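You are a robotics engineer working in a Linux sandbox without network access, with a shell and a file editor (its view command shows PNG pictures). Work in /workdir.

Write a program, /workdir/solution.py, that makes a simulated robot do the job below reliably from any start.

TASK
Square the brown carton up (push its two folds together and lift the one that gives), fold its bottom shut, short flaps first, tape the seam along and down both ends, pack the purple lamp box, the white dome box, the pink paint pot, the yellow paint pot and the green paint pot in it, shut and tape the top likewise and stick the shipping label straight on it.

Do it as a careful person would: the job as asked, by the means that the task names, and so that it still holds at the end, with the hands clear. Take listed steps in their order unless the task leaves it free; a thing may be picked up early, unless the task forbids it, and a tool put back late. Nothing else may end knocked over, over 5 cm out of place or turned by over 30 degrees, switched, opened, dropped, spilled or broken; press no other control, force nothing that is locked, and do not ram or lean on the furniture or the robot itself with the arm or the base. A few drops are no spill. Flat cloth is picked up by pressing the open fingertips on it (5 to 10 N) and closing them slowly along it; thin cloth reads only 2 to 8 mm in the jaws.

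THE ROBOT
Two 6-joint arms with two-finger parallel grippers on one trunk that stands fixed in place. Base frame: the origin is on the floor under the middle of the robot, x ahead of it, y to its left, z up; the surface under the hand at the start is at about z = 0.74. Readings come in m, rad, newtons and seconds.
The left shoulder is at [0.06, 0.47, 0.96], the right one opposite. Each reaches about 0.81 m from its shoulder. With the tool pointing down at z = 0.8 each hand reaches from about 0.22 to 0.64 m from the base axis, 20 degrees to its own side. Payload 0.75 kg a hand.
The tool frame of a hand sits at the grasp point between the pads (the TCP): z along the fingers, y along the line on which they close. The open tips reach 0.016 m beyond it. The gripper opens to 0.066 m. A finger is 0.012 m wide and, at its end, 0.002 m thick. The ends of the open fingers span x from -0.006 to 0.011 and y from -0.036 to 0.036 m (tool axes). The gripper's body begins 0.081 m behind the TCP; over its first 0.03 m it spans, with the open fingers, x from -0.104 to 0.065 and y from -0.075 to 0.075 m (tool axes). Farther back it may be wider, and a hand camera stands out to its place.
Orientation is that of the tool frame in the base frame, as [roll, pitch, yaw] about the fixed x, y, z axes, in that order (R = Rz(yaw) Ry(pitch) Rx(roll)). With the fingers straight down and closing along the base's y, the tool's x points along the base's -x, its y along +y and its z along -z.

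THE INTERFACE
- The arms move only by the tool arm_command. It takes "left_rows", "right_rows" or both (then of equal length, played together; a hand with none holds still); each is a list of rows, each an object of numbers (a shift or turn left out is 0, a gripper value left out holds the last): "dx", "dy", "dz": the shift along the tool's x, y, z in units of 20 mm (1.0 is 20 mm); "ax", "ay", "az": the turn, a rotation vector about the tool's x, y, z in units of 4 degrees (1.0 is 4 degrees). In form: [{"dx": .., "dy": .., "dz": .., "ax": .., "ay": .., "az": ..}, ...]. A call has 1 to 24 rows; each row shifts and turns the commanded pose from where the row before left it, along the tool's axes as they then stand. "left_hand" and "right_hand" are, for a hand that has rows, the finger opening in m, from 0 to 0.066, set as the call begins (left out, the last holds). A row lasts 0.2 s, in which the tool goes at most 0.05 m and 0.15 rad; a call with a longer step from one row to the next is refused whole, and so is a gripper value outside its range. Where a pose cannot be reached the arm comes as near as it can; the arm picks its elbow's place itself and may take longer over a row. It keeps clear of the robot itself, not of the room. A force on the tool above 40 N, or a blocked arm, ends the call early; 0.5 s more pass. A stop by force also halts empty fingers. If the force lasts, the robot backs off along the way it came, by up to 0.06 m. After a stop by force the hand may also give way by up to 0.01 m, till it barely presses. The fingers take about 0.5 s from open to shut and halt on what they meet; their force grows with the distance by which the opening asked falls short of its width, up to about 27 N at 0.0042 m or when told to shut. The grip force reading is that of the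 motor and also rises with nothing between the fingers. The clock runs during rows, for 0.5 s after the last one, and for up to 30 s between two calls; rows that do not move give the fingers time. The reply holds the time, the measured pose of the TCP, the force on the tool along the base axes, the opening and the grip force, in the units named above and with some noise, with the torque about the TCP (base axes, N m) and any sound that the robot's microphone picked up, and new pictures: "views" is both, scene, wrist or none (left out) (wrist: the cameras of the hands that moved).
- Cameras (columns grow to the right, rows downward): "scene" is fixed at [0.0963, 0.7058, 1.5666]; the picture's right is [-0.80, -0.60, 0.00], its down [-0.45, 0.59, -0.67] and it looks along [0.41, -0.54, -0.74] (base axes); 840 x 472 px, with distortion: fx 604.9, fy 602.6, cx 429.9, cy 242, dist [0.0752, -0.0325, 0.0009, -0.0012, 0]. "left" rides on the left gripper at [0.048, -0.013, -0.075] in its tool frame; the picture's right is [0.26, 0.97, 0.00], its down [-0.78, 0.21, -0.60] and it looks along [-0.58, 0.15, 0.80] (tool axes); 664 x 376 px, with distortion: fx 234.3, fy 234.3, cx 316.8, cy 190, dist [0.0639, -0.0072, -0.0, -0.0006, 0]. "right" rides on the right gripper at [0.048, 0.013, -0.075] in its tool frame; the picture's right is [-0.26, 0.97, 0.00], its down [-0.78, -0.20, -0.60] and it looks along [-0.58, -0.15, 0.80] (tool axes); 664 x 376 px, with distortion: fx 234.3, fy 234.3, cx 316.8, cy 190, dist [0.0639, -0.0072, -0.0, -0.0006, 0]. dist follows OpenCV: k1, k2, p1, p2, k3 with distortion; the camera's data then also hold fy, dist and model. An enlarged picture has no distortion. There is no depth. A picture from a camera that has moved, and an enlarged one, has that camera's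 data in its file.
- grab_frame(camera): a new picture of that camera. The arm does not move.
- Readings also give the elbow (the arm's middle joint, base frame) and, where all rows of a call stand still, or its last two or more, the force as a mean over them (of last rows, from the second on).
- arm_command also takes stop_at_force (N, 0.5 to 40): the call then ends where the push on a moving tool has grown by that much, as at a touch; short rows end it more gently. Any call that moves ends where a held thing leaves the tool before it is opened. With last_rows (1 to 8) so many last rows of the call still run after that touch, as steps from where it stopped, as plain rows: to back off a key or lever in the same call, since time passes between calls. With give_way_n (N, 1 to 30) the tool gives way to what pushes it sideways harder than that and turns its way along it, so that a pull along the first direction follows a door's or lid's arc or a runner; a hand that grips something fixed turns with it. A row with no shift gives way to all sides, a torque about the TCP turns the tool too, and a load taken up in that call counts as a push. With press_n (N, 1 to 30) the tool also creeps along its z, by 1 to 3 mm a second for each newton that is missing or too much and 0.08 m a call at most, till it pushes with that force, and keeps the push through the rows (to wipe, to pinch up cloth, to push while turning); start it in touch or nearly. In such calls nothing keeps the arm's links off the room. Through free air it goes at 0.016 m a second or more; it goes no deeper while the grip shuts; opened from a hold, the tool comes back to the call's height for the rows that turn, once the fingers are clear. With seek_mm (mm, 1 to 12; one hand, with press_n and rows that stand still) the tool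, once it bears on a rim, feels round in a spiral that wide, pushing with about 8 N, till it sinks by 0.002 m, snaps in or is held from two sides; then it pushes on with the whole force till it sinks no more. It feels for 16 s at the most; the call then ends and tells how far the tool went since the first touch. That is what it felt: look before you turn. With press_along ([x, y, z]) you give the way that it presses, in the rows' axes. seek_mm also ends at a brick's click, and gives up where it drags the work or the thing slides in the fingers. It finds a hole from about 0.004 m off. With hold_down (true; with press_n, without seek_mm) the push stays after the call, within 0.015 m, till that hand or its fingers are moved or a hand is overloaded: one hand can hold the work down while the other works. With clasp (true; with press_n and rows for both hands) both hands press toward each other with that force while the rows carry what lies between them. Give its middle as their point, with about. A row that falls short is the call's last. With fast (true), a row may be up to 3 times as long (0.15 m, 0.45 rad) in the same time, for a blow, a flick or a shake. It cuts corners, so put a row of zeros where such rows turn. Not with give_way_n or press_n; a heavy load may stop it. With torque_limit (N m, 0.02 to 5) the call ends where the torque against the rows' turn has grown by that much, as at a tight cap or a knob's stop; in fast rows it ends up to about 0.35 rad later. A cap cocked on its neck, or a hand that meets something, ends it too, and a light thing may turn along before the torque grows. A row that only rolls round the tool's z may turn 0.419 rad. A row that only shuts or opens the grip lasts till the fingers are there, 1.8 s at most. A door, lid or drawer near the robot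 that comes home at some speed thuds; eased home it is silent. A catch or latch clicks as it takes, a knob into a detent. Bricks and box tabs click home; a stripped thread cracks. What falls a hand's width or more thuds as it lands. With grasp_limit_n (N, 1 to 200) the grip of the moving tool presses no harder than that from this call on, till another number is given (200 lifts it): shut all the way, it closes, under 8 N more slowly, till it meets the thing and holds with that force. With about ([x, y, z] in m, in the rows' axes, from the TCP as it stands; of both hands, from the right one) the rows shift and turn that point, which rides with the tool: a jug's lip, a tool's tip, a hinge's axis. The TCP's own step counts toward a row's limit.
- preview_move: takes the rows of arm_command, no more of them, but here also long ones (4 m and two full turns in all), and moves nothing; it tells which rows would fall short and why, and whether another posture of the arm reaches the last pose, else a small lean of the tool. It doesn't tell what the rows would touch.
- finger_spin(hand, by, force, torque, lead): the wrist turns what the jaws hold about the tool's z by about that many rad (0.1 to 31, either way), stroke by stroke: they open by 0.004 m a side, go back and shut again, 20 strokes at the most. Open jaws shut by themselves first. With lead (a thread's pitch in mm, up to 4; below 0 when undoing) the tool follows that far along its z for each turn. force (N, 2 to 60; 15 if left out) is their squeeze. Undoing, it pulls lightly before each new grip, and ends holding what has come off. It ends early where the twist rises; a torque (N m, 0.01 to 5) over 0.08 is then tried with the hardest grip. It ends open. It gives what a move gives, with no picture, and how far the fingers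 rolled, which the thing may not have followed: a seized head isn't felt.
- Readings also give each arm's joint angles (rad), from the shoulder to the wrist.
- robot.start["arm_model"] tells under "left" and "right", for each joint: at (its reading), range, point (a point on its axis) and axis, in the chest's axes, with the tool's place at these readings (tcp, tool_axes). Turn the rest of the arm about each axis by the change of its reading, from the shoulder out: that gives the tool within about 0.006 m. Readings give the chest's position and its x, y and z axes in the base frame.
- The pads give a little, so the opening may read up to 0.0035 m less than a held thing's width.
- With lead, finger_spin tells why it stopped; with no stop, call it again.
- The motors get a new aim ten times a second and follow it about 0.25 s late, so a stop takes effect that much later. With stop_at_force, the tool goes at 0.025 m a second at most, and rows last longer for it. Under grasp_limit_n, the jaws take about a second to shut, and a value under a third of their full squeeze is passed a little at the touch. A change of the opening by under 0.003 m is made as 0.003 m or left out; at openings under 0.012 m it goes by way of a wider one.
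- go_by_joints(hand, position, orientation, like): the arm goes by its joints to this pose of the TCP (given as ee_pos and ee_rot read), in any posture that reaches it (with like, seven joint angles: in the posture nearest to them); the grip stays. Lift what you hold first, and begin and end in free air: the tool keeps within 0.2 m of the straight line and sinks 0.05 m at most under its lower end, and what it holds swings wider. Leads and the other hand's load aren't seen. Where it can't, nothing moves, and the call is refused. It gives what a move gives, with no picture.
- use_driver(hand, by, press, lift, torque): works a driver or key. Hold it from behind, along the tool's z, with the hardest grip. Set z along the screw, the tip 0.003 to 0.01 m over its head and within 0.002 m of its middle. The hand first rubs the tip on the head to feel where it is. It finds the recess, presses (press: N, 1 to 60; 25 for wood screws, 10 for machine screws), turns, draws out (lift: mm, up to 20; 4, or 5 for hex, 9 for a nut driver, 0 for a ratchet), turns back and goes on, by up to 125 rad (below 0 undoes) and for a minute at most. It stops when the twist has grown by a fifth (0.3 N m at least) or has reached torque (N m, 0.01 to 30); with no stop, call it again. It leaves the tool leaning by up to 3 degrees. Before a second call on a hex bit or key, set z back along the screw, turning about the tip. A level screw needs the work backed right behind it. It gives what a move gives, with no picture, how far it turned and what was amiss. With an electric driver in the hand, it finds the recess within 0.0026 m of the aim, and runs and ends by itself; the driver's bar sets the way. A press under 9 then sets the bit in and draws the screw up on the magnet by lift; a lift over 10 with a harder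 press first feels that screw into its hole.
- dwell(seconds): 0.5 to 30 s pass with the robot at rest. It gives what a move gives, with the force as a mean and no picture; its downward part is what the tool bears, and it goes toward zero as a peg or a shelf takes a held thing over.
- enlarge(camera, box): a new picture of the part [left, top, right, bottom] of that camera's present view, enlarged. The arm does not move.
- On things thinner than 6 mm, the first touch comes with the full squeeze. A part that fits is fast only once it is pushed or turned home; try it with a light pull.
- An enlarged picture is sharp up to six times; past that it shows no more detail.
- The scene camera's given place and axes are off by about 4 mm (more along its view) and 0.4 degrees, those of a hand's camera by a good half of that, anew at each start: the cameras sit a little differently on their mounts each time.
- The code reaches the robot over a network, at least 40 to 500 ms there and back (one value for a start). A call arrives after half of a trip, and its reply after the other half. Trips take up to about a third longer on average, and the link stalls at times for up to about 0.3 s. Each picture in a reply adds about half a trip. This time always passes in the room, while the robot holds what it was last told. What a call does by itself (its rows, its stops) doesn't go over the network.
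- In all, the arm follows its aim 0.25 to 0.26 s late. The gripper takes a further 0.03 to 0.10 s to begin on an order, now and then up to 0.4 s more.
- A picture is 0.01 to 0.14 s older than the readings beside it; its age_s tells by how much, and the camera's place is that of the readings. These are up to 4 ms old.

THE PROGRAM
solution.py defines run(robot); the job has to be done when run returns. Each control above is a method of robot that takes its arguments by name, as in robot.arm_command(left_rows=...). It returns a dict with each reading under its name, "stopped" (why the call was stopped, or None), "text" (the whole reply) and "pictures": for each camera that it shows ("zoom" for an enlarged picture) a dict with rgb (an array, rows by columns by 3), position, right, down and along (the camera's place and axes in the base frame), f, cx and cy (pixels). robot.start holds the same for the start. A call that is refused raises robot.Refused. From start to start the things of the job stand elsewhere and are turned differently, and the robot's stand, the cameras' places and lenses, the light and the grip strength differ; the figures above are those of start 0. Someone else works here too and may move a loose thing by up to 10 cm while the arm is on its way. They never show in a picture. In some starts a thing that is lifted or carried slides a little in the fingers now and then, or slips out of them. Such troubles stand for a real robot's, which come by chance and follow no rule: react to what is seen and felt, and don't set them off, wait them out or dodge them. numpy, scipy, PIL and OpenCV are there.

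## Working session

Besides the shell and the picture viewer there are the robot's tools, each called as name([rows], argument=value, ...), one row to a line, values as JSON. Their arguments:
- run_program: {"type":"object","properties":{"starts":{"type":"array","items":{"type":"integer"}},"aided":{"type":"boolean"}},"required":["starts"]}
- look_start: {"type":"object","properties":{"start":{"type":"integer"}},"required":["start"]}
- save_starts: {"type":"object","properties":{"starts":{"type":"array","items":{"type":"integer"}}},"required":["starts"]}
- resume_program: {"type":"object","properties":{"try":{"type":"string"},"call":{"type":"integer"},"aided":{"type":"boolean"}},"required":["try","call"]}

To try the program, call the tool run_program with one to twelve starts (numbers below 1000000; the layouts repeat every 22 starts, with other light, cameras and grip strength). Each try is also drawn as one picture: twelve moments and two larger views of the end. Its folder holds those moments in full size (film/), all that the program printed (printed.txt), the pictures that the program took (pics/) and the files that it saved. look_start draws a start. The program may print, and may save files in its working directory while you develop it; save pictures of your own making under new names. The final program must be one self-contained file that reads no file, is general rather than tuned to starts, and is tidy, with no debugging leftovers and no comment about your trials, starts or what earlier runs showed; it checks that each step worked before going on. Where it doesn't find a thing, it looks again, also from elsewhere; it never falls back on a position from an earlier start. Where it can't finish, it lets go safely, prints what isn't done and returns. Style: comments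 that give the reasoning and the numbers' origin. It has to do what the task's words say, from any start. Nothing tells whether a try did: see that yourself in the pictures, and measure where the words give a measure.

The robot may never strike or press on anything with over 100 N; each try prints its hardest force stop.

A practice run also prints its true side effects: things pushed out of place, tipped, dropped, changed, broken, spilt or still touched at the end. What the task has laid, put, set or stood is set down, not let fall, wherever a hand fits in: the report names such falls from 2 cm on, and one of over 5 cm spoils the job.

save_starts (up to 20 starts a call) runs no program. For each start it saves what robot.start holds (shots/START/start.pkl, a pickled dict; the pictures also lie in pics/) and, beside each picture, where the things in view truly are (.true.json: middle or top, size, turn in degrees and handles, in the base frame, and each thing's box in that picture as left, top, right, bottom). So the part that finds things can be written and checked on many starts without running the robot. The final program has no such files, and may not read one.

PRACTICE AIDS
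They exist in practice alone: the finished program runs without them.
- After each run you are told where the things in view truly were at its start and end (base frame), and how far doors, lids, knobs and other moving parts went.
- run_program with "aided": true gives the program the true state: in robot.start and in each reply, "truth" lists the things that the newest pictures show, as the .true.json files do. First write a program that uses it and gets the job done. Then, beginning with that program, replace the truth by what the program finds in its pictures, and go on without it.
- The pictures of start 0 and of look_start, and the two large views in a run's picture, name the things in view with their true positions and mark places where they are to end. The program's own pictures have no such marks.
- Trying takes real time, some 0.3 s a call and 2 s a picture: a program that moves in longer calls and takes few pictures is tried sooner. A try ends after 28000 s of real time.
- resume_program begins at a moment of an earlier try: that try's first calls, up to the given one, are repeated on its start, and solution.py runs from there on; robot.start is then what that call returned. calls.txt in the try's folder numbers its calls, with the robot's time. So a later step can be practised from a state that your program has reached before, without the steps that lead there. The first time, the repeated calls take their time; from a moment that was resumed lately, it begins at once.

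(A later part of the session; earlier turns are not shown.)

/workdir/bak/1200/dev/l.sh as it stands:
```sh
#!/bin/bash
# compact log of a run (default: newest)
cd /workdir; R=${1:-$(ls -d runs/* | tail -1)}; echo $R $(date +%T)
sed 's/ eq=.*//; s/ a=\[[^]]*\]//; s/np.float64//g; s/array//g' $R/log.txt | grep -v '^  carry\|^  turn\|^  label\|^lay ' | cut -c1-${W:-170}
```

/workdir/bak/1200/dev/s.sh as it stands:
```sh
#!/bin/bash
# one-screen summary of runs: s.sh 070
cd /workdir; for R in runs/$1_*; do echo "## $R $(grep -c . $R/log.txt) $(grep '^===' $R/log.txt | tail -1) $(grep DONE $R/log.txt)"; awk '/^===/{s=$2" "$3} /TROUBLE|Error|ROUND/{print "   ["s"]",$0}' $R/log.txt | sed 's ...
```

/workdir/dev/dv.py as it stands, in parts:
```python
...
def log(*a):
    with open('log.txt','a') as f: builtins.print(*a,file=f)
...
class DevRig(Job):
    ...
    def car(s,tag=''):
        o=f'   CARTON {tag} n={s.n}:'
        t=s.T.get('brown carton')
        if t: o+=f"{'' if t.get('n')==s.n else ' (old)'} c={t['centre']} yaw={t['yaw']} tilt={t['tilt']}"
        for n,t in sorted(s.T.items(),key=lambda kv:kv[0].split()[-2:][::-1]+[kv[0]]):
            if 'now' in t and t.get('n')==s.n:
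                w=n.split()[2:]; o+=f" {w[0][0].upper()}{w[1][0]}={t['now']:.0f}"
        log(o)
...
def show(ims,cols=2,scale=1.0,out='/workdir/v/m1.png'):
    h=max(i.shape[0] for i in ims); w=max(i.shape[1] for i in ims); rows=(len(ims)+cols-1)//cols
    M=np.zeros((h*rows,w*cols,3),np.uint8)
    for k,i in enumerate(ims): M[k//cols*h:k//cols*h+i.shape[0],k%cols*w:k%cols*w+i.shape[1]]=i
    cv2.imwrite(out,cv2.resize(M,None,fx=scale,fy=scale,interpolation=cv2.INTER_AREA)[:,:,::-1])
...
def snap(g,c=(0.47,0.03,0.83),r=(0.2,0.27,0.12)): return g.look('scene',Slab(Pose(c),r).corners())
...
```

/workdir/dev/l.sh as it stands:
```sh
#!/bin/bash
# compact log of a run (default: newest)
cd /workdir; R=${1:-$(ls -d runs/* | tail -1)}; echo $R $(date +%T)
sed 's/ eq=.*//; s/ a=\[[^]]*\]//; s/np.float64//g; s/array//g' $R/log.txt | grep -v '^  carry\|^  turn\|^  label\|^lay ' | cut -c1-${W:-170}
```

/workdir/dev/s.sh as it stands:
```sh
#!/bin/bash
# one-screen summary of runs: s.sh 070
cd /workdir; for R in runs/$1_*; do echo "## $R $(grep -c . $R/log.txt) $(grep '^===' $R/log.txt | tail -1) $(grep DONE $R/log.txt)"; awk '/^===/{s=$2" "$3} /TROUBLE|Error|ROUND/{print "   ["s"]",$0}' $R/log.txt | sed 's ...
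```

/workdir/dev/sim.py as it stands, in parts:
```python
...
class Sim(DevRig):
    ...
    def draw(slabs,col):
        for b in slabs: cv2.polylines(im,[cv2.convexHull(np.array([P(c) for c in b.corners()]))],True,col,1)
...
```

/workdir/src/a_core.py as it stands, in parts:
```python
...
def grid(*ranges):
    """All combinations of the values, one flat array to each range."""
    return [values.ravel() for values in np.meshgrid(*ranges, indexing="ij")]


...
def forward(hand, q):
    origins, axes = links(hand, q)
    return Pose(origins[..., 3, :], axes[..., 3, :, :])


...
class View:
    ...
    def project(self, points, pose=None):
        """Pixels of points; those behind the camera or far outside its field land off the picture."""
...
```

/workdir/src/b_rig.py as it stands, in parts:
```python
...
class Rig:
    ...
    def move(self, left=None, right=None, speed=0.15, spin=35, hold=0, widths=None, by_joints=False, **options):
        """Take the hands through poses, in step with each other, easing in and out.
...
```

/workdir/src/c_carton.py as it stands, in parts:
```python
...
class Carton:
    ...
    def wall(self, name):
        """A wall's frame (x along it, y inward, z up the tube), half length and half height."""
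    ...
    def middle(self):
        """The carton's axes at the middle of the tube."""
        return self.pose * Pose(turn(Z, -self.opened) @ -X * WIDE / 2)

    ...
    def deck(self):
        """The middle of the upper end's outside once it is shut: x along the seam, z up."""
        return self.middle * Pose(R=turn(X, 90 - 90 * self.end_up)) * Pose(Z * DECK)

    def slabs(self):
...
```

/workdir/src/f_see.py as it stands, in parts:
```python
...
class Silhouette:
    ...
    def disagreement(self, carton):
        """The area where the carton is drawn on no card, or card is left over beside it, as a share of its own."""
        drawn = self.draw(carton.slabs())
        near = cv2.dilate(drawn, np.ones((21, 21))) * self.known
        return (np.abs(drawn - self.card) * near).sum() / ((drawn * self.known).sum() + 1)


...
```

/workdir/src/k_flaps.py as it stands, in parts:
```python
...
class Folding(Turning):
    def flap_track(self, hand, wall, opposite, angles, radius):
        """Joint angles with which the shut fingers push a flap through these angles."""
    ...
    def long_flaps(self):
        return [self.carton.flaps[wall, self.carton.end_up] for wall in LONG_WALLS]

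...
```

```bash
cd /workdir && W=220 dev/s.sh 081; W=200 dev/l.sh runs/081_start11 | grep -A80 '^=== 16' | cut -c1-200 | grep -v '^  label' | head -50
```

```text
## runs/081_start1 323 === 6 stand_up 1 n 222 clock 618.9 
   [0 square]    ROUND dome 28 moved [0. 0. 0.] true [-7.  3.  0.]
   [1 stand_up]    ROUND dome 92 moved [0. 0. 0.] true [-7.  3.  0.]
   [2 fold_short_flaps]    ROUND dome 108 moved [0. 1. 0.] true [-7.  3.  0.]
   [3 fold_long_flaps]    ROUND dome 125 moved [0. 0. 0.] true [-7.  3.  0.]
   [4 tape]    ROUND dome 138 moved [0. 0. 0.] true [-7.  3.  0.]
   [5 lay_down]    ROUND dome 198 moved [0. 0. 0.] true [-7.  3.  0.]
   [6 stand_up]    ROUND dome 230 moved [0. 0. 0.] true [-7.  3.  0.]
   [6 stand_up] TROUBLE 230 there is no room to square the carton stand_up:116 square:199 plan_squaring:62
## runs/081_start11 508 === 16 label n 471 clock 1356.6     g.look_round(); g.save('end'); log('DONE',g.reply['clock'],'cpu',time.process_time())
   [2 fold_short_flaps]    ROUND pink 102 moved None true [ 2. -0.  0.]
   [2 fold_short_flaps]    ROUND yellow 102 moved None true [-2. -0.  0.]
   [3 fold_long_flaps]    ROUND yellow 119 moved None true [-2. -0.  0.]
## runs/081_start3 534 === 15 tape n 439 clock 1159.4 
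   [1 stand_up]    ROUND green 118 moved [ 8. -4.  0.] true [ 6. -3.  0.]
   [2 fold_short_flaps]    ROUND pink 134 moved None true [-1. -2.  0.]
   [2 fold_short_flaps]    ROUND yellow 134 moved None true [-2. -1.  0.]
   [2 fold_short_flaps]    ROUND green 134 moved None true [ 6. -3.  0.]
   [3 fold_long_flaps]    ROUND pink 150 moved None true [-1. -2.  0.]
   [3 fold_long_flaps]    ROUND yellow 150 moved None true [-2. -1.  0.]
   [3 fold_long_flaps]    ROUND green 150 moved [ 8. -4.  0.] true [ 6. -3.  0.]
   [4 tape]    ROUND green 163 moved None true [ 6. -3.  0.]
## runs/081_start4 470 === 15 tape n 446 clock 1258.6 
   [0 square] TROUBLE 53 there is no room to square the carton square:209 plan_squaring:62
   [0 square]    ROUND lamp 63 moved [ 6. -1.  0.] true [1. 2. 0.]
   [1 stand_up]    ROUND lamp 114 moved [11. -4.  0.] true [6. 1. 0.]
   [2 fold_short_flaps]    ROUND lamp 130 moved [11. -4.  0.] true [6. 1. 0.]
   [3 fold_long_flaps]    ROUND lamp 150 moved [11. -4.  0.] true [6. 1. 0.]
   [4 tape]    ROUND lamp 167 moved [10. -4.  0.] true [6. 1. 0.]
   [5 lay_down]    ROUND lamp 235 moved [10. -4.  0.] true [6. 1. 0.]
   [6 stand_up]    ROUND lamp 262 moved [11. -4.  0.] true [6. 1. 0.]
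## runs/081_start5 69 === 0 square n 25 clock 70.1 
   [0 square] TROUBLE 51 there is no room to square the carton square:209 plan_squaring:62
   [0 square] TROUBLE 70 there is no room to square the carton square:209 plan_squaring:62
   [0 square] TROUBLE 88 there is no room to square the carton square:209 plan_squaring:62
## runs/081_start6 354 === 8 pack lamp n 244 clock 694.1 
   [0 square]    ROUND lamp 28 moved None true [-3.  1.  0.]
   [1 stand_up]    ROUND lamp 75 moved None true [-3.  1.  0.]
   [1 stand_up]    ROUND pink 75 moved [11.  0.  0.] true [10.  2. -0.]
   [2 fold_short_flaps]    ROUND lamp 91 moved None true [-3.  1.  0.]
   [2 fold_short_flaps]    ROUND pink 91 moved [12.  0.  0.] true [10.  2. -0.]
   [3 fold_long_flaps]    ROUND lamp 106 moved None true [-3.  1.  0.]
   [3 fold_long_flaps]    ROUND pink 106 moved None true [10.  2. -0.]
   [4 tape]    ROUND lamp 123 moved None true [-3.  1.  0.]
=== 16 label n 471 clock 1356.6
   SAW n=472 d=0.046 moved=0 mid=[0.387 0.01  0.793] open=90.0 f1=90 b1=90 | err=[-1.2  1.4  1.1] [-0.2  0.   1.4] true open=88 90 90
SAVED label_1_0 after call 474
   SAW label 477 [-2. -2.  0.] err (([-1.2, -2.3,  0. ]), (0.3))
   HELD label gripped n=485/485 w=0.0018 in tool=[ 8. 16. 53.] tilt=0 yaw=-90.0
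   HELD label lifted n=487/487 w=0.0 in tool=[  8. -12.  56.] tilt=38 yaw=-90.0
   HELD label over n=489/489 w=0.0 in tool=[  5. -11.  55.] tilt=39 yaw=-130.0
SAVED over after call 489
   HELD label laid n=493/493 w=0.0 in tool=[ 6. 14. 54.] tilt=1 yaw=-130.0 deck=[ 21. -42.   7.]
hold 0.3070952142044821 ((-0.014999999999999986), (-0.04300000000000004), 0) [ 0.     -0.342  -0.9397] [ 0.9594  0.7847  1.0587 -0.0362  0.9507 -2.516 ]
pressed right [-1.7  0.1 -2.5]
hold 0.33430174336644136 ((0.020000000000000018), (-0.04300000000000004), 0) [ 0.     -0.342  -0.9397] [ 1.0232  0.8021  1.0259 -0.062   0.969  -2.4418]
pressed right [-1.5 -0.1 -2.8]
hold 0.39277442780383065 ((0.05800000000000002), (-0.04300000000000004), 0) [ 0.1701 -0.3403 -0.9248] [ 1.0256  0.8077  1.0257  0.1448  0.9399 -2.5294]
pressed right [-0.2 -0.3 -2.3]
   HELD label stuck n=513/513 w=0.0119 in tool=[ -33. -338.  269.] tilt=0 yaw=-130.0 deck=[ 24. -42.  -1.]
label (([ 22., -41.,   1.]), ((0.0030000000000000027), (0.5339575323780813)))
   SAW n=515 d=0.210 moved=4 mid=[0.384 0.007 0.793] open=90.0 f1=90 b1=90 | err=[-3.1 -1.3  0.8] [0.1 0.  3.1] true open=88 90 90
Traceback (most recent call last):
  File "/workdir/dev/dv.py", line 170, in run
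    try: f(robot)
         ~^^^^^^^
  File "solution.py", line 6, in run
    g.survey(); g.set_bias(); log('bias',g.bias,g.edge); work(g)
                                                         ~~~~^^^
  File "/workdir/dev/dv.py", line 192, in work
    g.look_round(); g.save('end'); log('DONE',g.reply['clock'],'cpu',time.process_time())
    ~~~~~~~~~~~~^^
  File "/workdir/src/g_cell.py", line 249, in look_round
    self.see_carton()
    ~~~~~~~~~~~~~~~^^
  File "/workdir/src/g_cell.py", line 205, in see_carton
    raise Trouble("the carton is not as it should be")
dv.Trouble: the carton is not as it should be
```

View /workdir/runs/081_start11/film.png

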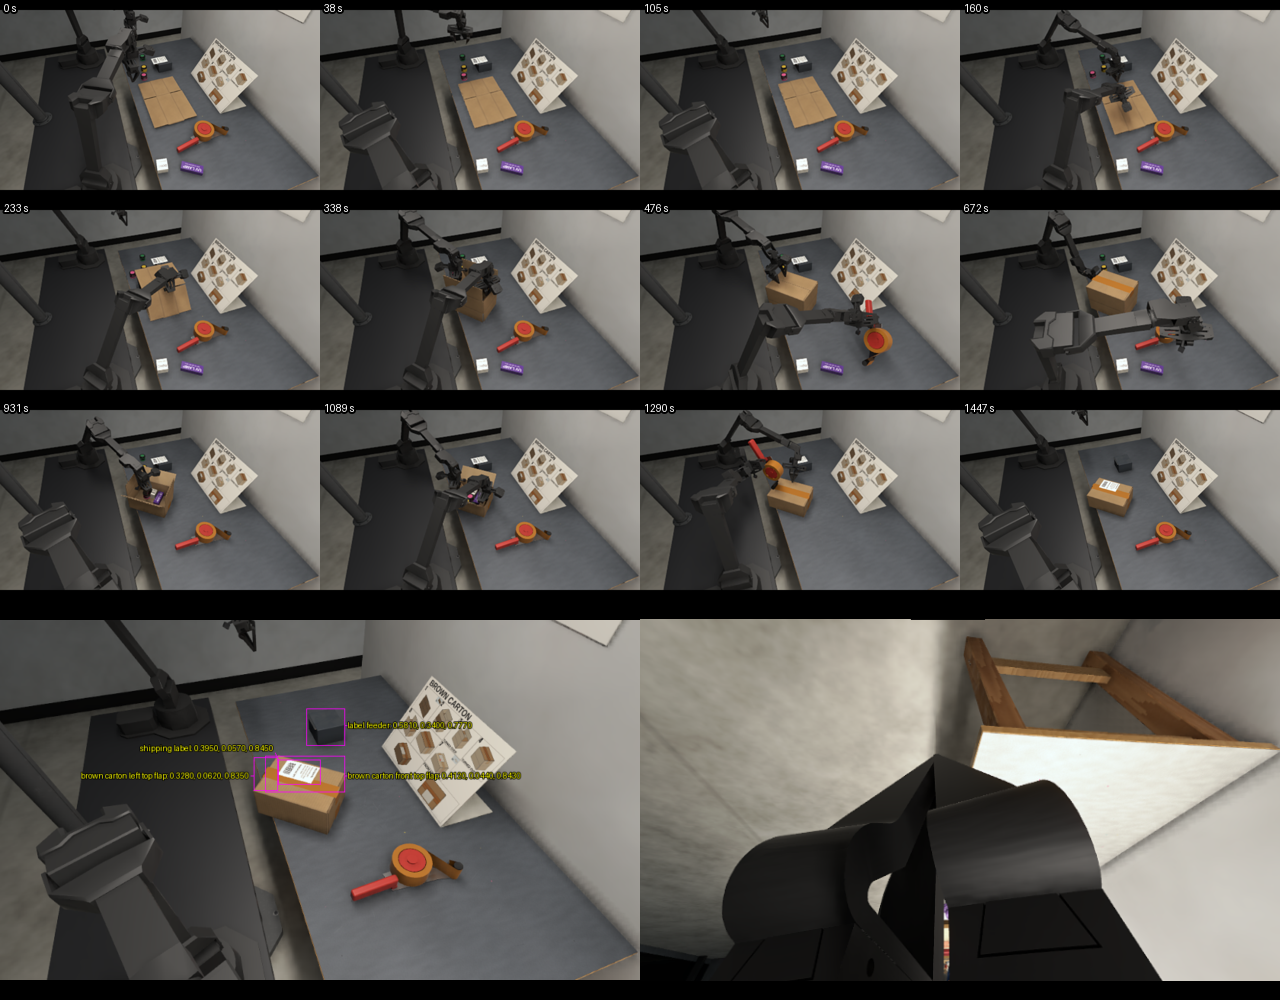

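```bash
cd /workdir && W=190 dev/l.sh runs/081_start3 | grep '^===\|SAW n\|TROUBLE\|CARTON trou\|call .*stop\|HELD green\|SAW green' | tail -42; echo;  W=190 dev/l.sh runs/081_start4 | grep -A100 '^=== 14' | grep -v '^flap\|^lags' | head -40
```

```text
=== 6 stand_up 1 n 249 clock 685.5
   SAW n=256 d=0.024 moved=8 mid=[ 0.457 -0.018  0.829] open=88.6  | err=[2.3 1.1 0.3] [ 0.1 -0.1  0.5] true open=88 
   SAW n=262 d=0.023 moved=0 mid=[ 0.457 -0.018  0.829] open=88.6  | err=[2.6 1.  0.6] [-0.  -0.1  0.6] true open=88 
=== 7 splay n 268 clock 729.1
   SAW n=270 d=0.045 moved=2 mid=[0.422 0.001 0.793] open=90.0 f1=4 b1=6 | err=[3.  1.1 0.8] [0. 0. 2.] true open=88 1 0
   SAW n=276 d=0.037 moved=2 mid=[0.421 0.002 0.793] open=90.0 f1=5 b1=6 | err=[2.2 2.1 0.7] [-0.   0.   1.4] true open=88 1 0
=== 8 pack lamp n 279 clock 780.4
   SAW n=283 d=0.049 moved=2 mid=[0.421 0.002 0.793] open=90.0 f1=-49 b1=-40 | err=[2.8 0.3 1.2] [-0.3  0.   1.1] true open=88 -44 -44
=== 9 pack dome n 306 clock 829.1
   SAW n=309 d=0.053 moved=1 mid=[0.421 0.003 0.793] open=90.0 f1=-51 b1=-40 | err=[3.  1.1 0.9] [-0.   0.   1.3] true open=88 -44 -40
=== 10 pack pink n 331 clock 872.2
   SAW n=335 d=0.058 moved=4 mid=[0.424 0.006 0.793] open=90.0 f1=-51 b1=-40 | err=[3.  1.8 0.3] [0.4 0.  1.1] true open=88 -44 -40
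=== 11 pack yellow n 354 clock 917.2
   SAW n=356 d=0.057 moved=2 mid=[0.425 0.007 0.793] open=90.0 f1=-51 b1=-40 | err=[3.  1.8 0.3] [ 0.4 -0.   1.1] true open=88 -44 -40
=== 12 pack green n 376 clock 959.3
   SAW n=378 d=0.060 moved=1 mid=[0.425 0.006 0.793] open=90.0 f1=-50 b1=-40 | err=[3.  0.8 0.7] [ 0.1 -0.   1.2] true open=88 -44 -40
   SAW green 382 [61.7 13.1  0. ] err (([ 1.9, -0.7,  0. ]), (5.1))
TROUBLE 382 the green was moved pack:119 carry:89 pick_up:55 see_thing:242
   SAW n=386 d=0.062 moved=1 mid=[0.425 0.006 0.793] open=90.0 f1=-50 b1=-39 | err=[3.2 0.1 0.7] [ 0.1 -0.   1.6] true open=88 -44 -40
   SAW green 390 [1.5 0.3 0. ] err (([3.3, 0. , 0. ]), (5.4))
   HELD green gripped n=392/392 w=0.0466 in tool=[11.  0. 20.] tilt=0 yaw=-136.0
   SAW green 393 [ 1.  -0.5  0. ] err (([3.3, 1.5, 0. ]), (7.5))
   HELD green lifted n=394/394 w=0.0466 in tool=[10.  0. 21.] tilt=0 yaw=-136.0
   HELD green over n=398/398 w=0.0466 in tool=[ 8.  1. 19.] tilt=1 yaw=104.0
   HELD green placed n=403/403 w=0.0466 in tool=[ 8. -0. 20.] tilt=1 yaw=104.0 deck=[-27.  58. -73.]
   SAW green 406 None err None
=== 13 fold_short_flaps n 406 clock 1019.0
   SAW n=410 d=0.065 moved=0 mid=[0.426 0.006 0.793] open=90.0 f1=-49 b1=-40 | err=[3.5 0.5 0.7] [ 0.1 -0.   1.4] true open=88 -44 -39
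   SAW n=417 d=0.039 moved=4 mid=[0.427 0.003 0.793] open=90.0 f1=-45 b1=-38 | err=[ 5.2 -3.1  0.7] [ 0.  -0.1  1.4] true open=88 -44 -39
=== 14 fold_long_flaps n 422 clock 1090.4
   SAW n=426 d=0.051 moved=18 mid=[0.438 0.019 0.793] open=90.0 f1=-41 b1=-39 | err=[0.7 0.  0.6] [ 0.2 -0.1  0. ] true open=88 -44 -40
   SAW n=436 d=0.045 moved=0 mid=[0.438 0.019 0.793] open=90.0 f1=-41 b1=-39 | err=[ 0.8 -0.5  0.6] [-0.  -0.1 -0.1] true open=88 -44 -39
=== 15 tape n 439 clock 1159.4
   SAW n=444 d=0.051 moved=63 mid=[0.493 0.049 0.793] open=90.0 f1=43 b1=-9 | err=[-0.9 -2.2  1. ] [-0.3  0.3 -1.2] true open=88 43 53
   SAW n=448 d=0.050 moved=1 mid=[0.494 0.05  0.793] open=90.0 f1=43 b1=-11 | err=[-0.2 -1.8  0.6] [-0.1  0.1 -1.1] true open=88 43 -11
TROUBLE 466 the right hand cannot reach [0.423 0.18  1.033] tape:175 lay_strip:150 allow_for_droop:62 gun_track:27 solve:50
   SAW n=482 d=0.050 moved=4 mid=[0.491 0.052 0.793] open=90.0 f1=54 b1=-10 | err=[-0.2 -1.8  0.9] [-0.   0.1 -1.2] true open=88 54 53
   SAW n=486 d=0.050 moved=0 mid=[0.492 0.053 0.793] open=90.0 f1=54 b1=-11 | err=[-0.2 -1.9  0.7] [-0.   0.  -1.2] true open=88 54 -12
TROUBLE 504 the right hand cannot reach [0.42  0.181 1.032] tape:175 lay_strip:150 allow_for_droop:62 gun_track:27 solve:50
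   SAW n=520 d=0.049 moved=0 mid=[0.491 0.052 0.793] open=90.0 f1=53 b1=-10 | err=[-0.1 -1.8  0.6] [ 0.2 -0.  -1.2] true open=88 53 53
   SAW n=524 d=0.048 moved=0 mid=[0.491 0.053 0.793] open=90.0 f1=54 b1=-11 | err=[-0.1 -1.7  0.7] [ 0.   0.  -1.3] true open=88 53 -12
TROUBLE 538 the right hand cannot reach [0.419 0.182 1.034] tape:175 lay_strip:150 allow_for_droop:62 gun_track:27 solve:50

=== 14 fold_long_flaps n 429 clock 1184.9
   SAW n=434 d=0.055 moved=3 mid=[0.4   0.008 0.793] open=90.0 f1=-42 b1=-40 | err=[1.4 3.9 0.7] [-0.1 -0.2  0.2] true open=90 -43 -40
SAVED fold_long_flaps_1_0 after call 436
route 0.008 5
   SAW n=443 d=0.056 moved=0 mid=[0.4   0.008 0.793] open=90.0 f1=-41 b1=-40 | err=[1.2 3.5 0.6] [-0.  -0.   0.7] true open=89 -44 -40
[pushed] n=444 t=1240.2
   l p=[0.431 0.041 0.859] e=[5 2 7] F=[3 4 7] w=0.0
   r p=[ 0.373 -0.019  0.858] e=[0 3 5] F=[-6 -6  8] w=0.0
   CARTON  n=444: c=[0.464, 0.068, 0.792] yaw=-42.0 tilt=90 Bb=90 Fb=90 Bt=90 Ft=89 Lt=96 Rt=96 Bw=91 Lw=89
=== 15 tape n 446 clock 1258.6
   SAW n=452 d=0.067 moved=1 mid=[0.4   0.009 0.793] open=90.0 f1=54 b1=54 | err=[0.1 2.7 0.8] [-0.6 -1.  -1.1] true open=90 53 54
SAVED tape_1_0 after call 454
hold 0.4412295168563663 (0.065, 0, 0) [-0.342   0.     -0.9397] [ 0.9996  0.4486  1.6587 -0.1323  0.6996  0.3378]
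   SAW n=457 d=0.121 moved=2 mid=[0.399 0.009 0.793] open=90.0 f1=53 b1=54 | err=[-1.7  3.9  0.6] [ 0.1 -0.  -1.8] true open=89 54 54
TROUBLE 457 the carton is not as it should be tape:175 lay_strip:145 hold_down:38 press_on:27 confirm_carton:211 see_carton:205
[trouble] n=457 t=1287.6
   l p=[0.351 0.054 0.938] e=[-1  0 -1] F=[-2  5  0] w=0.0658
   r p=[ 0.363 -0.415  1.093] e=[-5 -7  1] F=[2 0 1] w=0.0
   CARTON  n=457: c=[0.464, 0.068, 0.792] yaw=-42.0 tilt=90 Fb=90 Lb=90 Bt=54 Ft=54 Lt=96 Rt=96 Bw=91 Lw=89
   SAW n=461 d=0.067 moved=0 mid=[0.4   0.009 0.793] open=90.0 f1=54 b1=54 | err=[-0.   2.7  0.8] [-0.6 -1.  -1.1] true open=90 53 54
SAVED tape_1_1 after call 463
hold 0.4412295168563663 (0.065, 0, 0) [-0.342   0.     -0.9397] [ 0.9997  0.4481  1.6595 -0.1322  0.6993  0.3376]
   SAW n=466 d=0.119 moved=1 mid=[0.399 0.009 0.793] open=90.0 f1=54 b1=54 | err=[-1.3  3.3  0.6] [ 0.1 -0.  -1.8] true open=89 54 54
TROUBLE 466 the carton is not as it should be tape:175 lay_strip:145 hold_down:38 press_on:27 confirm_carton:211 see_carton:205
[trouble] n=466 t=1316.4
   l p=[0.351 0.055 0.939] e=[0 1 0] F=[-4  5 -1] w=0.0658
   r p=[ 0.362 -0.415  1.094] e=[-5 -7  2] F=[1 1 0] w=0.0
   CARTON  n=466: c=[0.464, 0.068, 0.792] yaw=-42.0 tilt=90 Fb=90 Lb=90 Bt=54 Ft=54 Lt=96 Rt=96 Bw=91 Lw=89
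   SAW n=470 d=0.067 moved=0 mid=[0.4   0.009 0.793] open=90.0 f1=54 b1=54 | err=[-0.1  2.7  0.8] [-0.6 -1.  -1. ] true open=90 53 54
SAVED tape_1_2 after call 472
hold 0.4412295168563663 (0.065, 0, 0) [-0.342   0.     -0.9397] [ 1.0001  0.4482  1.6594 -0.1329  0.6995  0.3394]
   SAW n=475 d=0.118 moved=2 mid=[0.399 0.01  0.793] open=90.0 f1=52 b1=54 | err=[-2.   4.2  0.6] [ 0.1 -0.  -1.7] true open=89 54 54
TROUBLE 475 the carton is not as it should be tape:175 lay_strip:145 hold_down:38 press_on:27 confirm_carton:211 see_carton:205
[trouble] n=475 t=1345.4
   l p=[0.35  0.055 0.94 ] e=[-1  1  1] F=[-4  5  0] w=0.0658
   r p=[ 0.361 -0.415  1.095] e=[-6 -7  3] F=[0 0 0] w=0.0
   CARTON  n=475: c=[0.464, 0.068, 0.792] yaw=-42.0 tilt=90 Fb=90 Lb=90 Bt=54 Ft=54 Lt=96 Rt=96 Bw=91 Lw=89
Traceback (most recent call last):
  File "/workdir/dev/dv.py", line 170, in run
    try: f(robot)
```

```bash
cd /workdir && cat dev/see2.py; cat > dev/t_dis.py <<'E'
# t_dis.py see.pkl...: picture, drawn model and dispute
import sys; sys.path.insert(0,'/workdir/dev')
from dv import *
ims=[]
for f in sys.argv[1:]:
    views,prior,free,c,T,n,sils=pickle.load(open(f,'rb')); s=sils[0]; v=views[0]
    row,col=grid(*[(np.arange(384)-192)/s.focal/1.5]*2)
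    uv=v.project(s.eye(np.c_[col,row,0*row+1])).reshape(384,384,2).astype(np.float32)
    im=cv2.remap(v.rgb,uv,None,cv2.INTER_LINEAR); d=s.draw(c.slabs())
    e=((d-s.card)*s.known); o=np.dstack([np.clip(e,0,1),0.35*d,np.clip(-e,0,1)])+0.25*(1-s.known)[...,None]
    ims+=[im,cv2.resize((o.clip(0,1)*255).astype(np.uint8),(384,384))]
    print(f,round(s.disagreement(c),3))
show(ims,4)
E
python dev/t_dis.py runs/081_start4/see452.pkl runs/081_start4/see457.pkl runs/081_start3/see426.pkl runs/081_start3/see444.pkl
```

```text
import sys; sys.path.insert(0,'/workdir/dev')
from dv import *
ims=[]
for f in sys.argv[1:]:
    views,prior,free,c,T,n,sil=pickle.load(open(f,'rb')); s=sil[0]; v=views[0]
    im=v.rgb.copy(); drawshape(im,v,Shape.of(c.slabs())); 
    im=cv2.resize(im,None,fx=400/im.shape[0],fy=400/im.shape[0],interpolation=cv2.INTER_AREA)
    d=s.draw(c.slabs()); m=(np.dstack([s.card,d,1-s.known])*255).astype(np.uint8)
    ims.append(np.concatenate([im,cv2.resize(m,(400,400))],1))
show(ims,1)
runs/081_start4/see452.pkl 0.067
runs/081_start4/see457.pkl 0.121
runs/081_start3/see426.pkl 0.051
runs/081_start3/see444.pkl 0.051
```

View /workdir/v/m1.png

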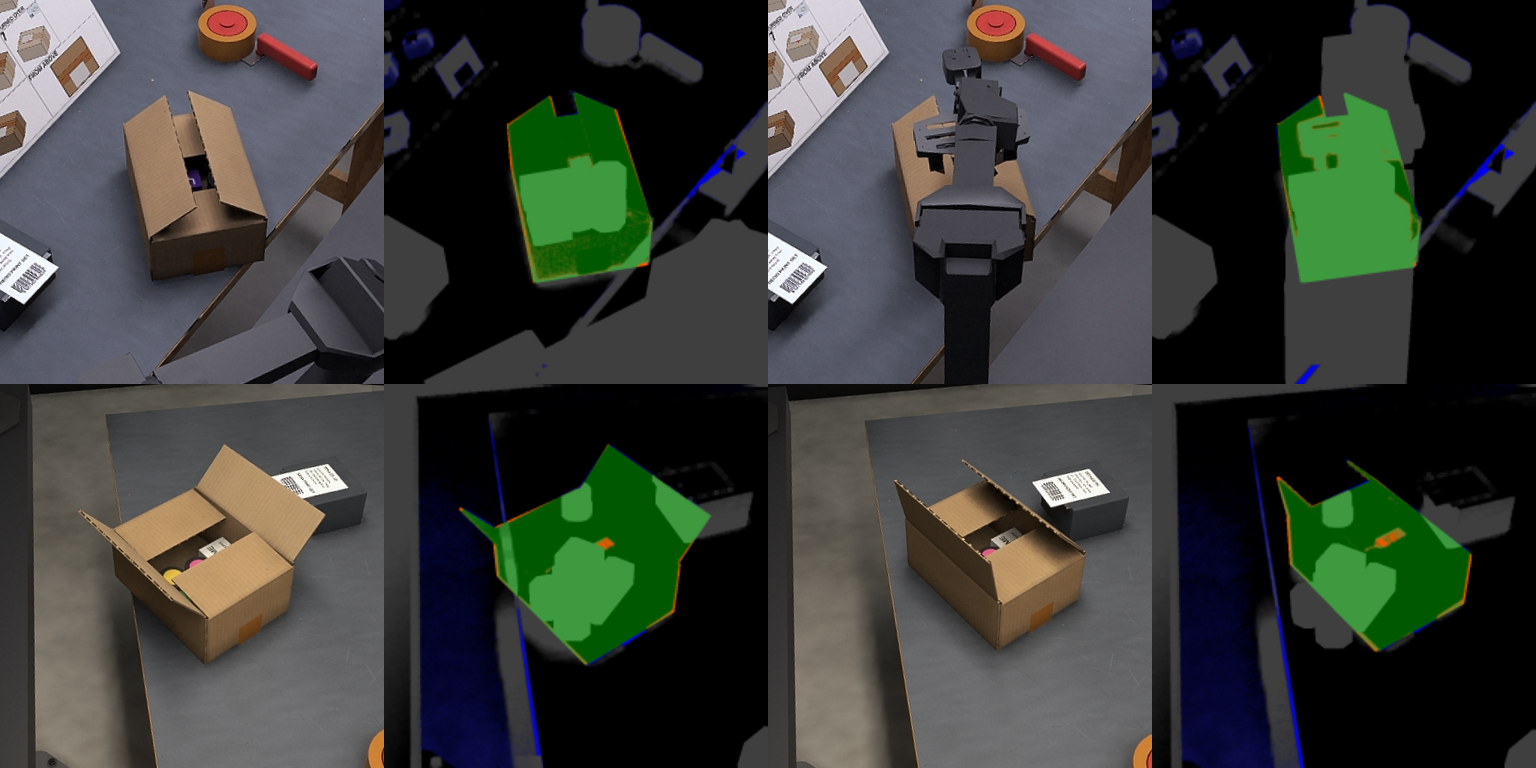

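```bash
cd /workdir && W=260 dev/l.sh runs/081_start3 | grep -A28 '^=== 13' | grep -v 'SAW\|SAVED\|ROUND'; for r in 081_start4 081_start11; do echo; W=260 dev/l.sh runs/$r | grep -A22 '^=== 13' | grep '^flap\|^lags\|CARTON'; done; ls runs/081_start3/film | head -20; ls v | head -50 | tr '\n' ' '
```

```text
=== 13 fold_short_flaps n 406 clock 1019.0
flap left left 1.47 [[-0.5, -0.0, -0.9], [-0.5, -0.0, -0.9], [-0.5, 0.0, -0.9], [-0.5, 0.0, -0.9], [-0.5, -0.0, -0.9], [-0.3, -0.0, -0.9], [-0.2, 0.0, -1.0], [-0.2, 0.0, -1.0], [0.0, -0.0, -1.0], [-0.0, -0.0, -1.0]]
flap right right 2.21 [[0.6, -0.6, -0.6], [0.6, -0.6, -0.6], [0.6, -0.6, -0.6], [0.6, -0.5, -0.6], [0.5, -0.3, -0.8], [0.3, -0.3, -0.9], [0.3, -0.3, -0.9], [0.2, -0.2, -1.0], [0.2, -0.2, -1.0], [0.0, -0.2, -1.0]]
lags [ 8.1 14.3] [0. 0.]
lags [-6.1 13.4] [ 8.1 14. ]
[pushed] n=420 t=1069.8
   l p=[0.349 0.069 0.812] e=[ 1 -1  3] F=[ 2 -1  3] w=0.0
   r p=[ 0.493 -0.045  0.827] e=[-19  29  21] F=[-17   2  16] w=0.0
   CARTON  n=420: c=[0.481, 0.073, 0.792] yaw=-42.0 tilt=90 Bb=90 Fb=90 Lb=90 Rb=90 Lt=157 Rt=134 Lw=88 Rw=88
=== 14 fold_long_flaps n 422 clock 1090.4
flap left front 2.35 [[-0.6, 0.3, -0.7], [-0.6, 0.5, -0.6], [-0.6, 0.5, -0.6], [-0.6, 0.5, -0.6], [-0.6, 0.5, -0.6], [-0.6, 0.5, -0.6], [-0.5, 0.5, -0.7], [-0.5, 0.5, -0.7], [-0.3, 0.5, -0.8]]
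flap right back 0.94 [[-0.0, -0.8, -0.6], [-0.0, -0.8, -0.6], [0.0, -0.8, -0.6], [-0.0, -0.8, -0.6], [-0.0, -0.8, -0.6], [-0.0, -0.8, -0.6], [-0.0, -0.8, -0.6], [-0.0, -0.8, -0.6], [-0.0, -0.8, -0.6]]
lags [ 5.7 -2. ] [0. 0.]
[pushed] n=437 t=1141.0
   l p=[0.47  0.04  0.859] e=[-1 -1  6] F=[-7  5  4] w=0.0
   r p=[0.405 0.003 0.855] e=[-1  0 -2] F=[-4 -4  1] w=0.0
   CARTON  n=437: c=[0.572, 0.094, 0.792] yaw=-64.0 tilt=90 Bb=90 Fb=90 Rb=90 Bt=-10 Ft=77 Lt=96 Rt=89 Bw=92
=== 15 tape n 439 clock 1159.4
hold 0.25415679499174204 (0.05, 0, 0) [-0.1736  0.     -0.9848] [0.7097 0.6842 1.2154 0.0799 1.0836 2.6913]
pressed left [-3.4 -2.5 -0.7]

flap left left 1.45 [[-0.5, -0.0, -0.9], [-0.5, -0.0, -0.9], [-0.5, 0.0, -0.9], [-0.5, -0.0, -0.9], [-0.5, 0.0, -0.9], [-0.3, 0.0, -0.9], [-0.2, 0.0, -1.0], [-0.2, 0.0, -1.0], [-0.0, 0.0, -1.0], [0.0, 0.0, -1.0]]
flap right right 1.57 [[0.6, -0.5, -0.6], [0.7, -0.4, -0.5], [0.7, -0.4, -0.5], [0.6, -0.3, -0.7], [0.5, -0.3, -0.8], [0.5, -0.3, -0.8], [0.3, -0.2, -0.9], [0.2, -0.2, -1.0], [0.2, -0.2, -1.0], [0.0, -0.2, -1.0]]
lags [9.  9.8] [0. 0.]
lags [-2.5 -5.9] [9.  9.8]
   CARTON  n=427: c=[0.462, 0.068, 0.792] yaw=-42.0 tilt=90 Bb=90 Fb=90 Lb=90 Rb=90 Lt=157 Rt=156 Lw=89 Rw=89
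flap left front 0.87 [[-0.3, 0.7, -0.6], [-0.3, 0.7, -0.6], [-0.3, 0.7, -0.6], [-0.3, 0.7, -0.6], [-0.3, 0.7, -0.6], [-0.3, 0.7, -0.6], [-0.2, 0.6, -0.8], [-0.2, 0.6, -0.8], [-0.2, 0.6, -0.8]]
flap right back 1.23 [[-0.2, -0.6, -0.8], [-0.2, -0.6, -0.8], [-0.2, -0.6, -0.8], [-0.2, -0.6, -0.8], [-0.2, -0.6, -0.8], [-0.2, -0.6, -0.8], [-0.2, -0.6, -0.8], [-0.2, -0.6, -0.8], [-0.2, -0.6, -0.8]]
lags [6.2 5.8] [0. 0.]

flap left left 1.48 [[-0.5, 0.0, -0.9], [-0.5, -0.0, -0.9], [-0.5, -0.0, -0.9], [-0.5, -0.0, -0.9], [-0.5, -0.0, -0.9], [-0.3, -0.0, -0.9], [-0.2, 0.0, -1.0], [-0.2, -0.0, -1.0], [-0.0, 0.0, -1.0], [0.0, -0.0, -1.0]]
flap right right 2.5 [[0.7, -0.4, -0.5], [0.7, -0.4, -0.5], [0.6, -0.3, -0.7], [0.6, -0.3, -0.7], [0.5, -0.2, -0.9], [0.3, -0.2, -0.9], [0.2, -0.2, -1.0], [-0.0, -0.2, -1.0], [0.0, -0.2, -1.0], [-0.0, -0.2, -1.0]]
lags [11.   9.5] [0. 0.]
lags [-5.  -6.6] [11.   9.5]
   CARTON  n=389: c=[0.444, 0.074, 0.792] yaw=-41.0 tilt=90 Bb=90 Fb=90 Lb=90 Rb=90 Lt=157 Rt=159 Lw=88 Rw=88
flap left front 0.94 [[-0.2, 0.6, -0.8], [-0.2, 0.8, -0.6], [-0.2, 0.8, -0.6], [-0.2, 0.8, -0.6], [-0.2, 0.8, -0.6], [-0.2, 0.8, -0.6], [-0.2, 0.8, -0.6], [-0.2, 0.6, -0.8], [-0.2, 0.6, -0.8]]
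flap right back 1.38 [[-0.2, -0.6, -0.8], [-0.2, -0.6, -0.8], [-0.2, -0.6, -0.8], [-0.2, -0.6, -0.8], [-0.2, -0.6, -0.8], [-0.2, -0.6, -0.8], [-0.2, -0.6, -0.8], [-0.2, -0.6, -0.8], [-0.2, -0.6, -0.8]]
lags [7.9 5.8] [0. 0.]
00_0s.png
01_33s.png
02_95s.png
03_157s.png
04_219s.png
05_329s.png
06_468s.png
07_659s.png
08_863s.png
09_1064s.png
10_1246s.png
11_1397s.png
m1.png m2.png 
```

```bash
cd /workdir && python - <<'E'
import cv2,numpy as np
a=cv2.imread('runs/081_start3/film/09_1064s.png'); print(a.shape)
cv2.imwrite('v/m1.png',cv2.resize(a,None,fx=1.5,fy=1.5,interpolation=cv2.INTER_CUBIC))
E
tail -n +415 runs/081_start3/calls.txt | head -26 | cut -c1-200
```

```text
(400, 640, 3)
415 1054.0 s arm_command
416 1058.7 s arm_command
417 1058.8 s enlarge
418 1064.0 s arm_command
419 1067.7 s arm_command
420 1069.8 s arm_command
421 1085.5 s dwell
422 1090.4 s arm_command
423 1094.1 s arm_command
424 1097.8 s arm_command
425 1102.7 s arm_command
426 1102.8 s enlarge
427 1104.3 s enlarge
428 1104.6 s enlarge
429 1115.2 s arm_command
430 1118.4 s arm_command
431 1121.7 s arm_command
432 1123.1 s go_by_joints
433 1127.0 s arm_command
434 1132.1 s arm_command
435 1135.0 s arm_command
436 1135.1 s enlarge
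437 1141.0 s arm_command
438 1156.6 s dwell
439 1159.4 s arm_command
440 1164.4 s arm_command
```

View /workdir/v/m1.png

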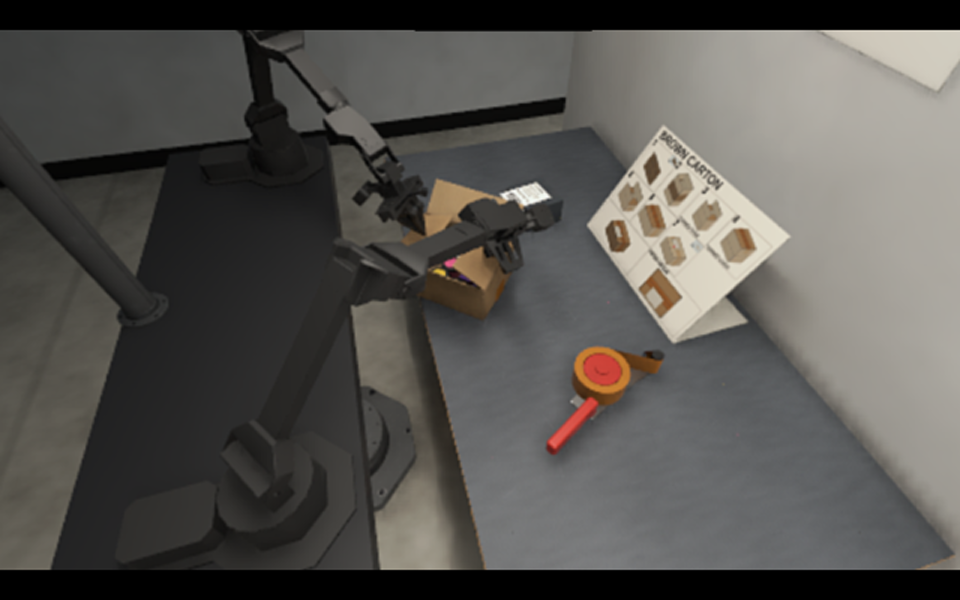

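```bash
cd /workdir && cat > solution.py <<'E'
import sys; sys.path.insert(0,'/workdir/dev')
from dv import *
@guarded
def run(robot):
    g=DevRig(robot,'/workdir/runs/081_start3/c428.pkl'); g.halt=True
    angles=(*np.arange(min(g.long_flaps()) - 5, -14, 15), -5, 20, 45, 70, 97)
    walls = dict(zip(HANDS, sorted(LONG_WALLS, key=lambda name: -g.carton.wall(name)[0].p[1])))
    tracks = {hand: g.flap_track(hand, walls[hand], walls[OTHER[hand]], angles, 0.06) for hand in HANDS}
    for hand in HANDS: g.go(hand, tracks[hand][0], 0.0)
    g.car(); snap(g,g.carton.middle.p,(0.16,0.2,0.1)); log(angles)
    for k in range(1,len(tracks['left'])):
        g.move(forward('left',tracks['left'][k]),forward('right',tracks['right'][k]),speed=0.06,spin=25)
        log(k,[np.round(g.carton.deck.inv()(g.at(h)(TIP))*1000) for h in HANDS]); g.car()
        if k in (1,2,4): snap(g,g.carton.middle.p,(0.16,0.2,0.1))
E
```

```text
(no output)
```

resume_program(try="081_start3", call=428, aided=true)

```text
start 3: the program ran to its end; ended at 1148 s after 21 calls; force stops 0; side effects: parcel back top is still touched; parcel front top is still touched; picture: runs/082_start3/film.png
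truly, at the start (base frame, m): purple lamp box middle [0.393, -0.333, 0.756], turned -62.0 degrees; brown carton inside top [0.439, 0.016, 0.828], turned -98.0 degrees; white dome box middle [0.396, -0.559, 0.76], turned 169.0 degrees; pink paint pot middle [0.464, 0.237, 0.76], turned -103.0 degrees; yellow paint pot middle [0.454, 0.363, 0.76], turned -91.0 degrees; green paint pot middle [0.38, 0.273, 0.76], turned -134.0 degrees; shipping label middle [0.666, 0.187, 0.815], turned -79.0 degrees; brown carton back bottom flap middle [0.365, -0.145, 0.752], turned to 0.0 degrees (shut 90.0, open 0.0); brown carton right bottom flap middle [0.364, -0.18, 0.745], turned to -0.0 degrees (shut 90.0, open 0.0); brown carton back wall middle [0.458, -0.158, 0.752], turned to 178.0 degrees (shut 90.0, open 0.0); brown carton right wall middle [0.453, -0.193, 0.745], turned to 2.0 degrees (shut 90.0, open 0.0); brown carton front bottom flap middle [0.39, 0.023, 0.742], turned to 0.0 degrees (shut 90.0, open 0.0); brown carton left bottom flap middle [0.399, 0.057, 0.749], turned to 0.0 degrees (shut 90.0, open 0.0); brown carton back top flap middle [0.551, -0.172, 0.752], turned to 0.0 degrees (shut 90.0, open 0.0); brown carton right top flap middle [0.542, -0.206, 0.745], turned to -0.0 degrees (shut 90.0, open 0.0); brown carton left wall middle [0.488, 0.044, 0.749], turned to 2.0 degrees (shut 90.0, open 0.0)
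truly, at the end (base frame, m): brown carton middle [0.573, 0.092, 0.792], turned -64.0 degrees; brown carton inside top [0.494, 0.054, 0.748], turned -64.0 degrees; white dome box middle [0.54, 0.094, 0.766], turned 117.0 degrees; pink paint pot middle [0.497, 0.067, 0.765], turned -135.0 degrees; green paint pot middle [0.458, 0.001, 0.766], turned 81.0 degrees; shipping label middle [0.666, 0.187, 0.815], turned -79.0 degrees; brown carton back top flap middle [0.413, 0.008, 0.886], turned to -8.7 degrees (shut 90.0, open 0.0); brown carton back wall middle [0.419, 0.011, 0.792], turned to 92.3 degrees (shut 90.0, open 0.0); brown carton front top flap middle [0.534, 0.074, 0.852], turned to 77.9 degrees (shut 90.0, open 0.0); brown carton right top flap middle [0.528, -0.02, 0.84], turned to 89.1 degrees (shut 90.0, open 0.0); brown carton left top flap middle [0.463, 0.123, 0.835], turned to 95.9 degrees (shut 90.0, open 0.0); brown carton back bottom flap middle [0.458, 0.03, 0.742], turned to 90.0 degrees (shut 90.0, open 0.0); brown carton front bottom flap middle [0.534, 0.073, 0.742], turned to 90.0 degrees (shut 90.0, open 0.0); brown carton right bottom flap middle [0.528, -0.02, 0.745], turned to 89.7 degrees (shut 90.0, open 0.0); brown carton left bottom flap middle [0.463, 0.123, 0.745], turned to 89.7 degrees (shut 90.0, open 0.0); brown carton left wall middle [0.443, 0.161, 0.792], turned to 87.7 degrees (shut 90.0, open 0.0)
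truly, parts that move: brown carton back bottom flap turns from 90 (shut) to 0 (open) degrees: 0 at the start, -2.4 to 90.4 on the way, 90 at the end; brown carton right bottom flap turns from 90 (shut) to 0 (open) degrees: -0 at the start, -0 to 153.1 on the way, 89.7 at the end; brown carton back wall turns from 90 (shut) to 0 (open) degrees: 178 at the start, 45 to 178 on the way, 92.3 at the end; brown carton right wall turns from 90 (shut) to 0 (open) degrees: 2 at the start, 2 to 135 on the way, 87.9 at the end; brown carton front bottom flap turns from 90 (shut) to 0 (open) degrees: 0 at the start, -1.5 to 90.4 on the way, 90 at the end; brown carton left bottom flap turns from 90 (shut) to 0 (open) degrees: 0 at the start, 0 to 152.3 on the way, 89.7 at the end; brown carton back top flap turns from 90 (shut) to 0 (open) degrees: 0 at the start, -67.8 to 3.5 on the way, -8.7 at the end; brown carton right top flap turns from 90 (shut) to 0 (open) degrees: -0 at the start, -0 to 133.5 on the way, 89.1 at the end
```

```bash
cd /workdir && W=150 dev/l.sh | grep -v '^flap'; ls runs/082_start3/pics; python - <<'E'
import sys; sys.path.insert(0,'dev')
from dv import *
show([cv2.resize(cv2.imread(f)[:,:,::-1],(600,450)) for f in sorted(glob.glob('runs/082_start3/pics/*zoom*.png'))[-4:]],2)
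E
```

```text
runs/082_start3 14:00:10
   CARTON  n=437: c=[0.515, 0.064, 0.792] yaw=-62.0 tilt=90 Bb=90 Fb=90 Bt=-39 Ft=-44 Lt=96 Rt=81 Bw=92
((-46.230467754915935), (-31.230467754915935), (-16.230467754915935), -5, 20, 45, 70, 97)
1 [([  -0., -135.,   37.]), ([ -1., 136.,  32.])]
   CARTON  n=439: c=[0.515, 0.064, 0.792] yaw=-62.0 tilt=90 Bb=90 Fb=90 Bt=-39 Ft=-39 Lt=96 Rt=81 Bw=92
2 [([   0., -125.,   42.]), ([ -1., 125.,  44.])]
   CARTON  n=441: c=[0.515, 0.064, 0.792] yaw=-62.0 tilt=90 Bb=90 Fb=90 Bt=-32 Ft=-31 Lt=96 Rt=81 Bw=92 Lw=88
3 [([   2., -113.,   49.]), ([ -1., 112.,  50.])]
   CARTON  n=443: c=[0.515, 0.065, 0.792] yaw=-61.0 tilt=90 Bb=90 Fb=90 Bt=-21 Ft=-22 Lt=96 Rt=81 Bw=92 Lw=88
4 [([   3., -105.,   53.]), ([ 0., 99., 55.])]
   CARTON  n=444: c=[0.515, 0.065, 0.792] yaw=-61.0 tilt=90 Bb=90 Fb=90 Bt=-9 Ft=-13 Lt=96 Rt=81 Bw=92 Lw=88
5 [([  0., -79.,  58.]), ([ 2., 73., 52.])]
   CARTON  n=446: c=[0.528, 0.072, 0.792] yaw=-61.0 tilt=90 Bb=90 Fb=90 Bt=2 Ft=25 Lt=96 Rt=81 Bw=92 Lw=88
6 [([  5., -86.,  56.]), ([13., 60., 34.])]
   CARTON  n=447: c=[0.537, 0.082, 0.792] yaw=-61.0 tilt=90 Bb=90 Fb=90 Bt=3 Ft=30 Lt=96 Rt=81 Bw=92 Lw=88
7 [([  6., -90.,  54.]), ([20., 53.,  7.])]
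   CARTON  n=448: c=[0.545, 0.086, 0.792] yaw=-63.0 tilt=90 Bb=90 Fb=90 Bt=0 Ft=35 Lt=96 Rt=82 Bw=92 Lw=88
8 [([ -1., -27.,   3.]), ([ 1., 27., -4.])]
   CARTON  n=449: c=[0.572, 0.092, 0.792] yaw=-64.0 tilt=90 Bb=90 Fb=90 Rb=90 Bt=-9 Ft=78 Lt=96 Rt=89 Bw=92
481_zoom.json
481_zoom.png
492_zoom.json
492_zoom.png
494_zoom.json
494_zoom.png
496_zoom.json
496_zoom.png
499_zoom.json
499_zoom.png
```

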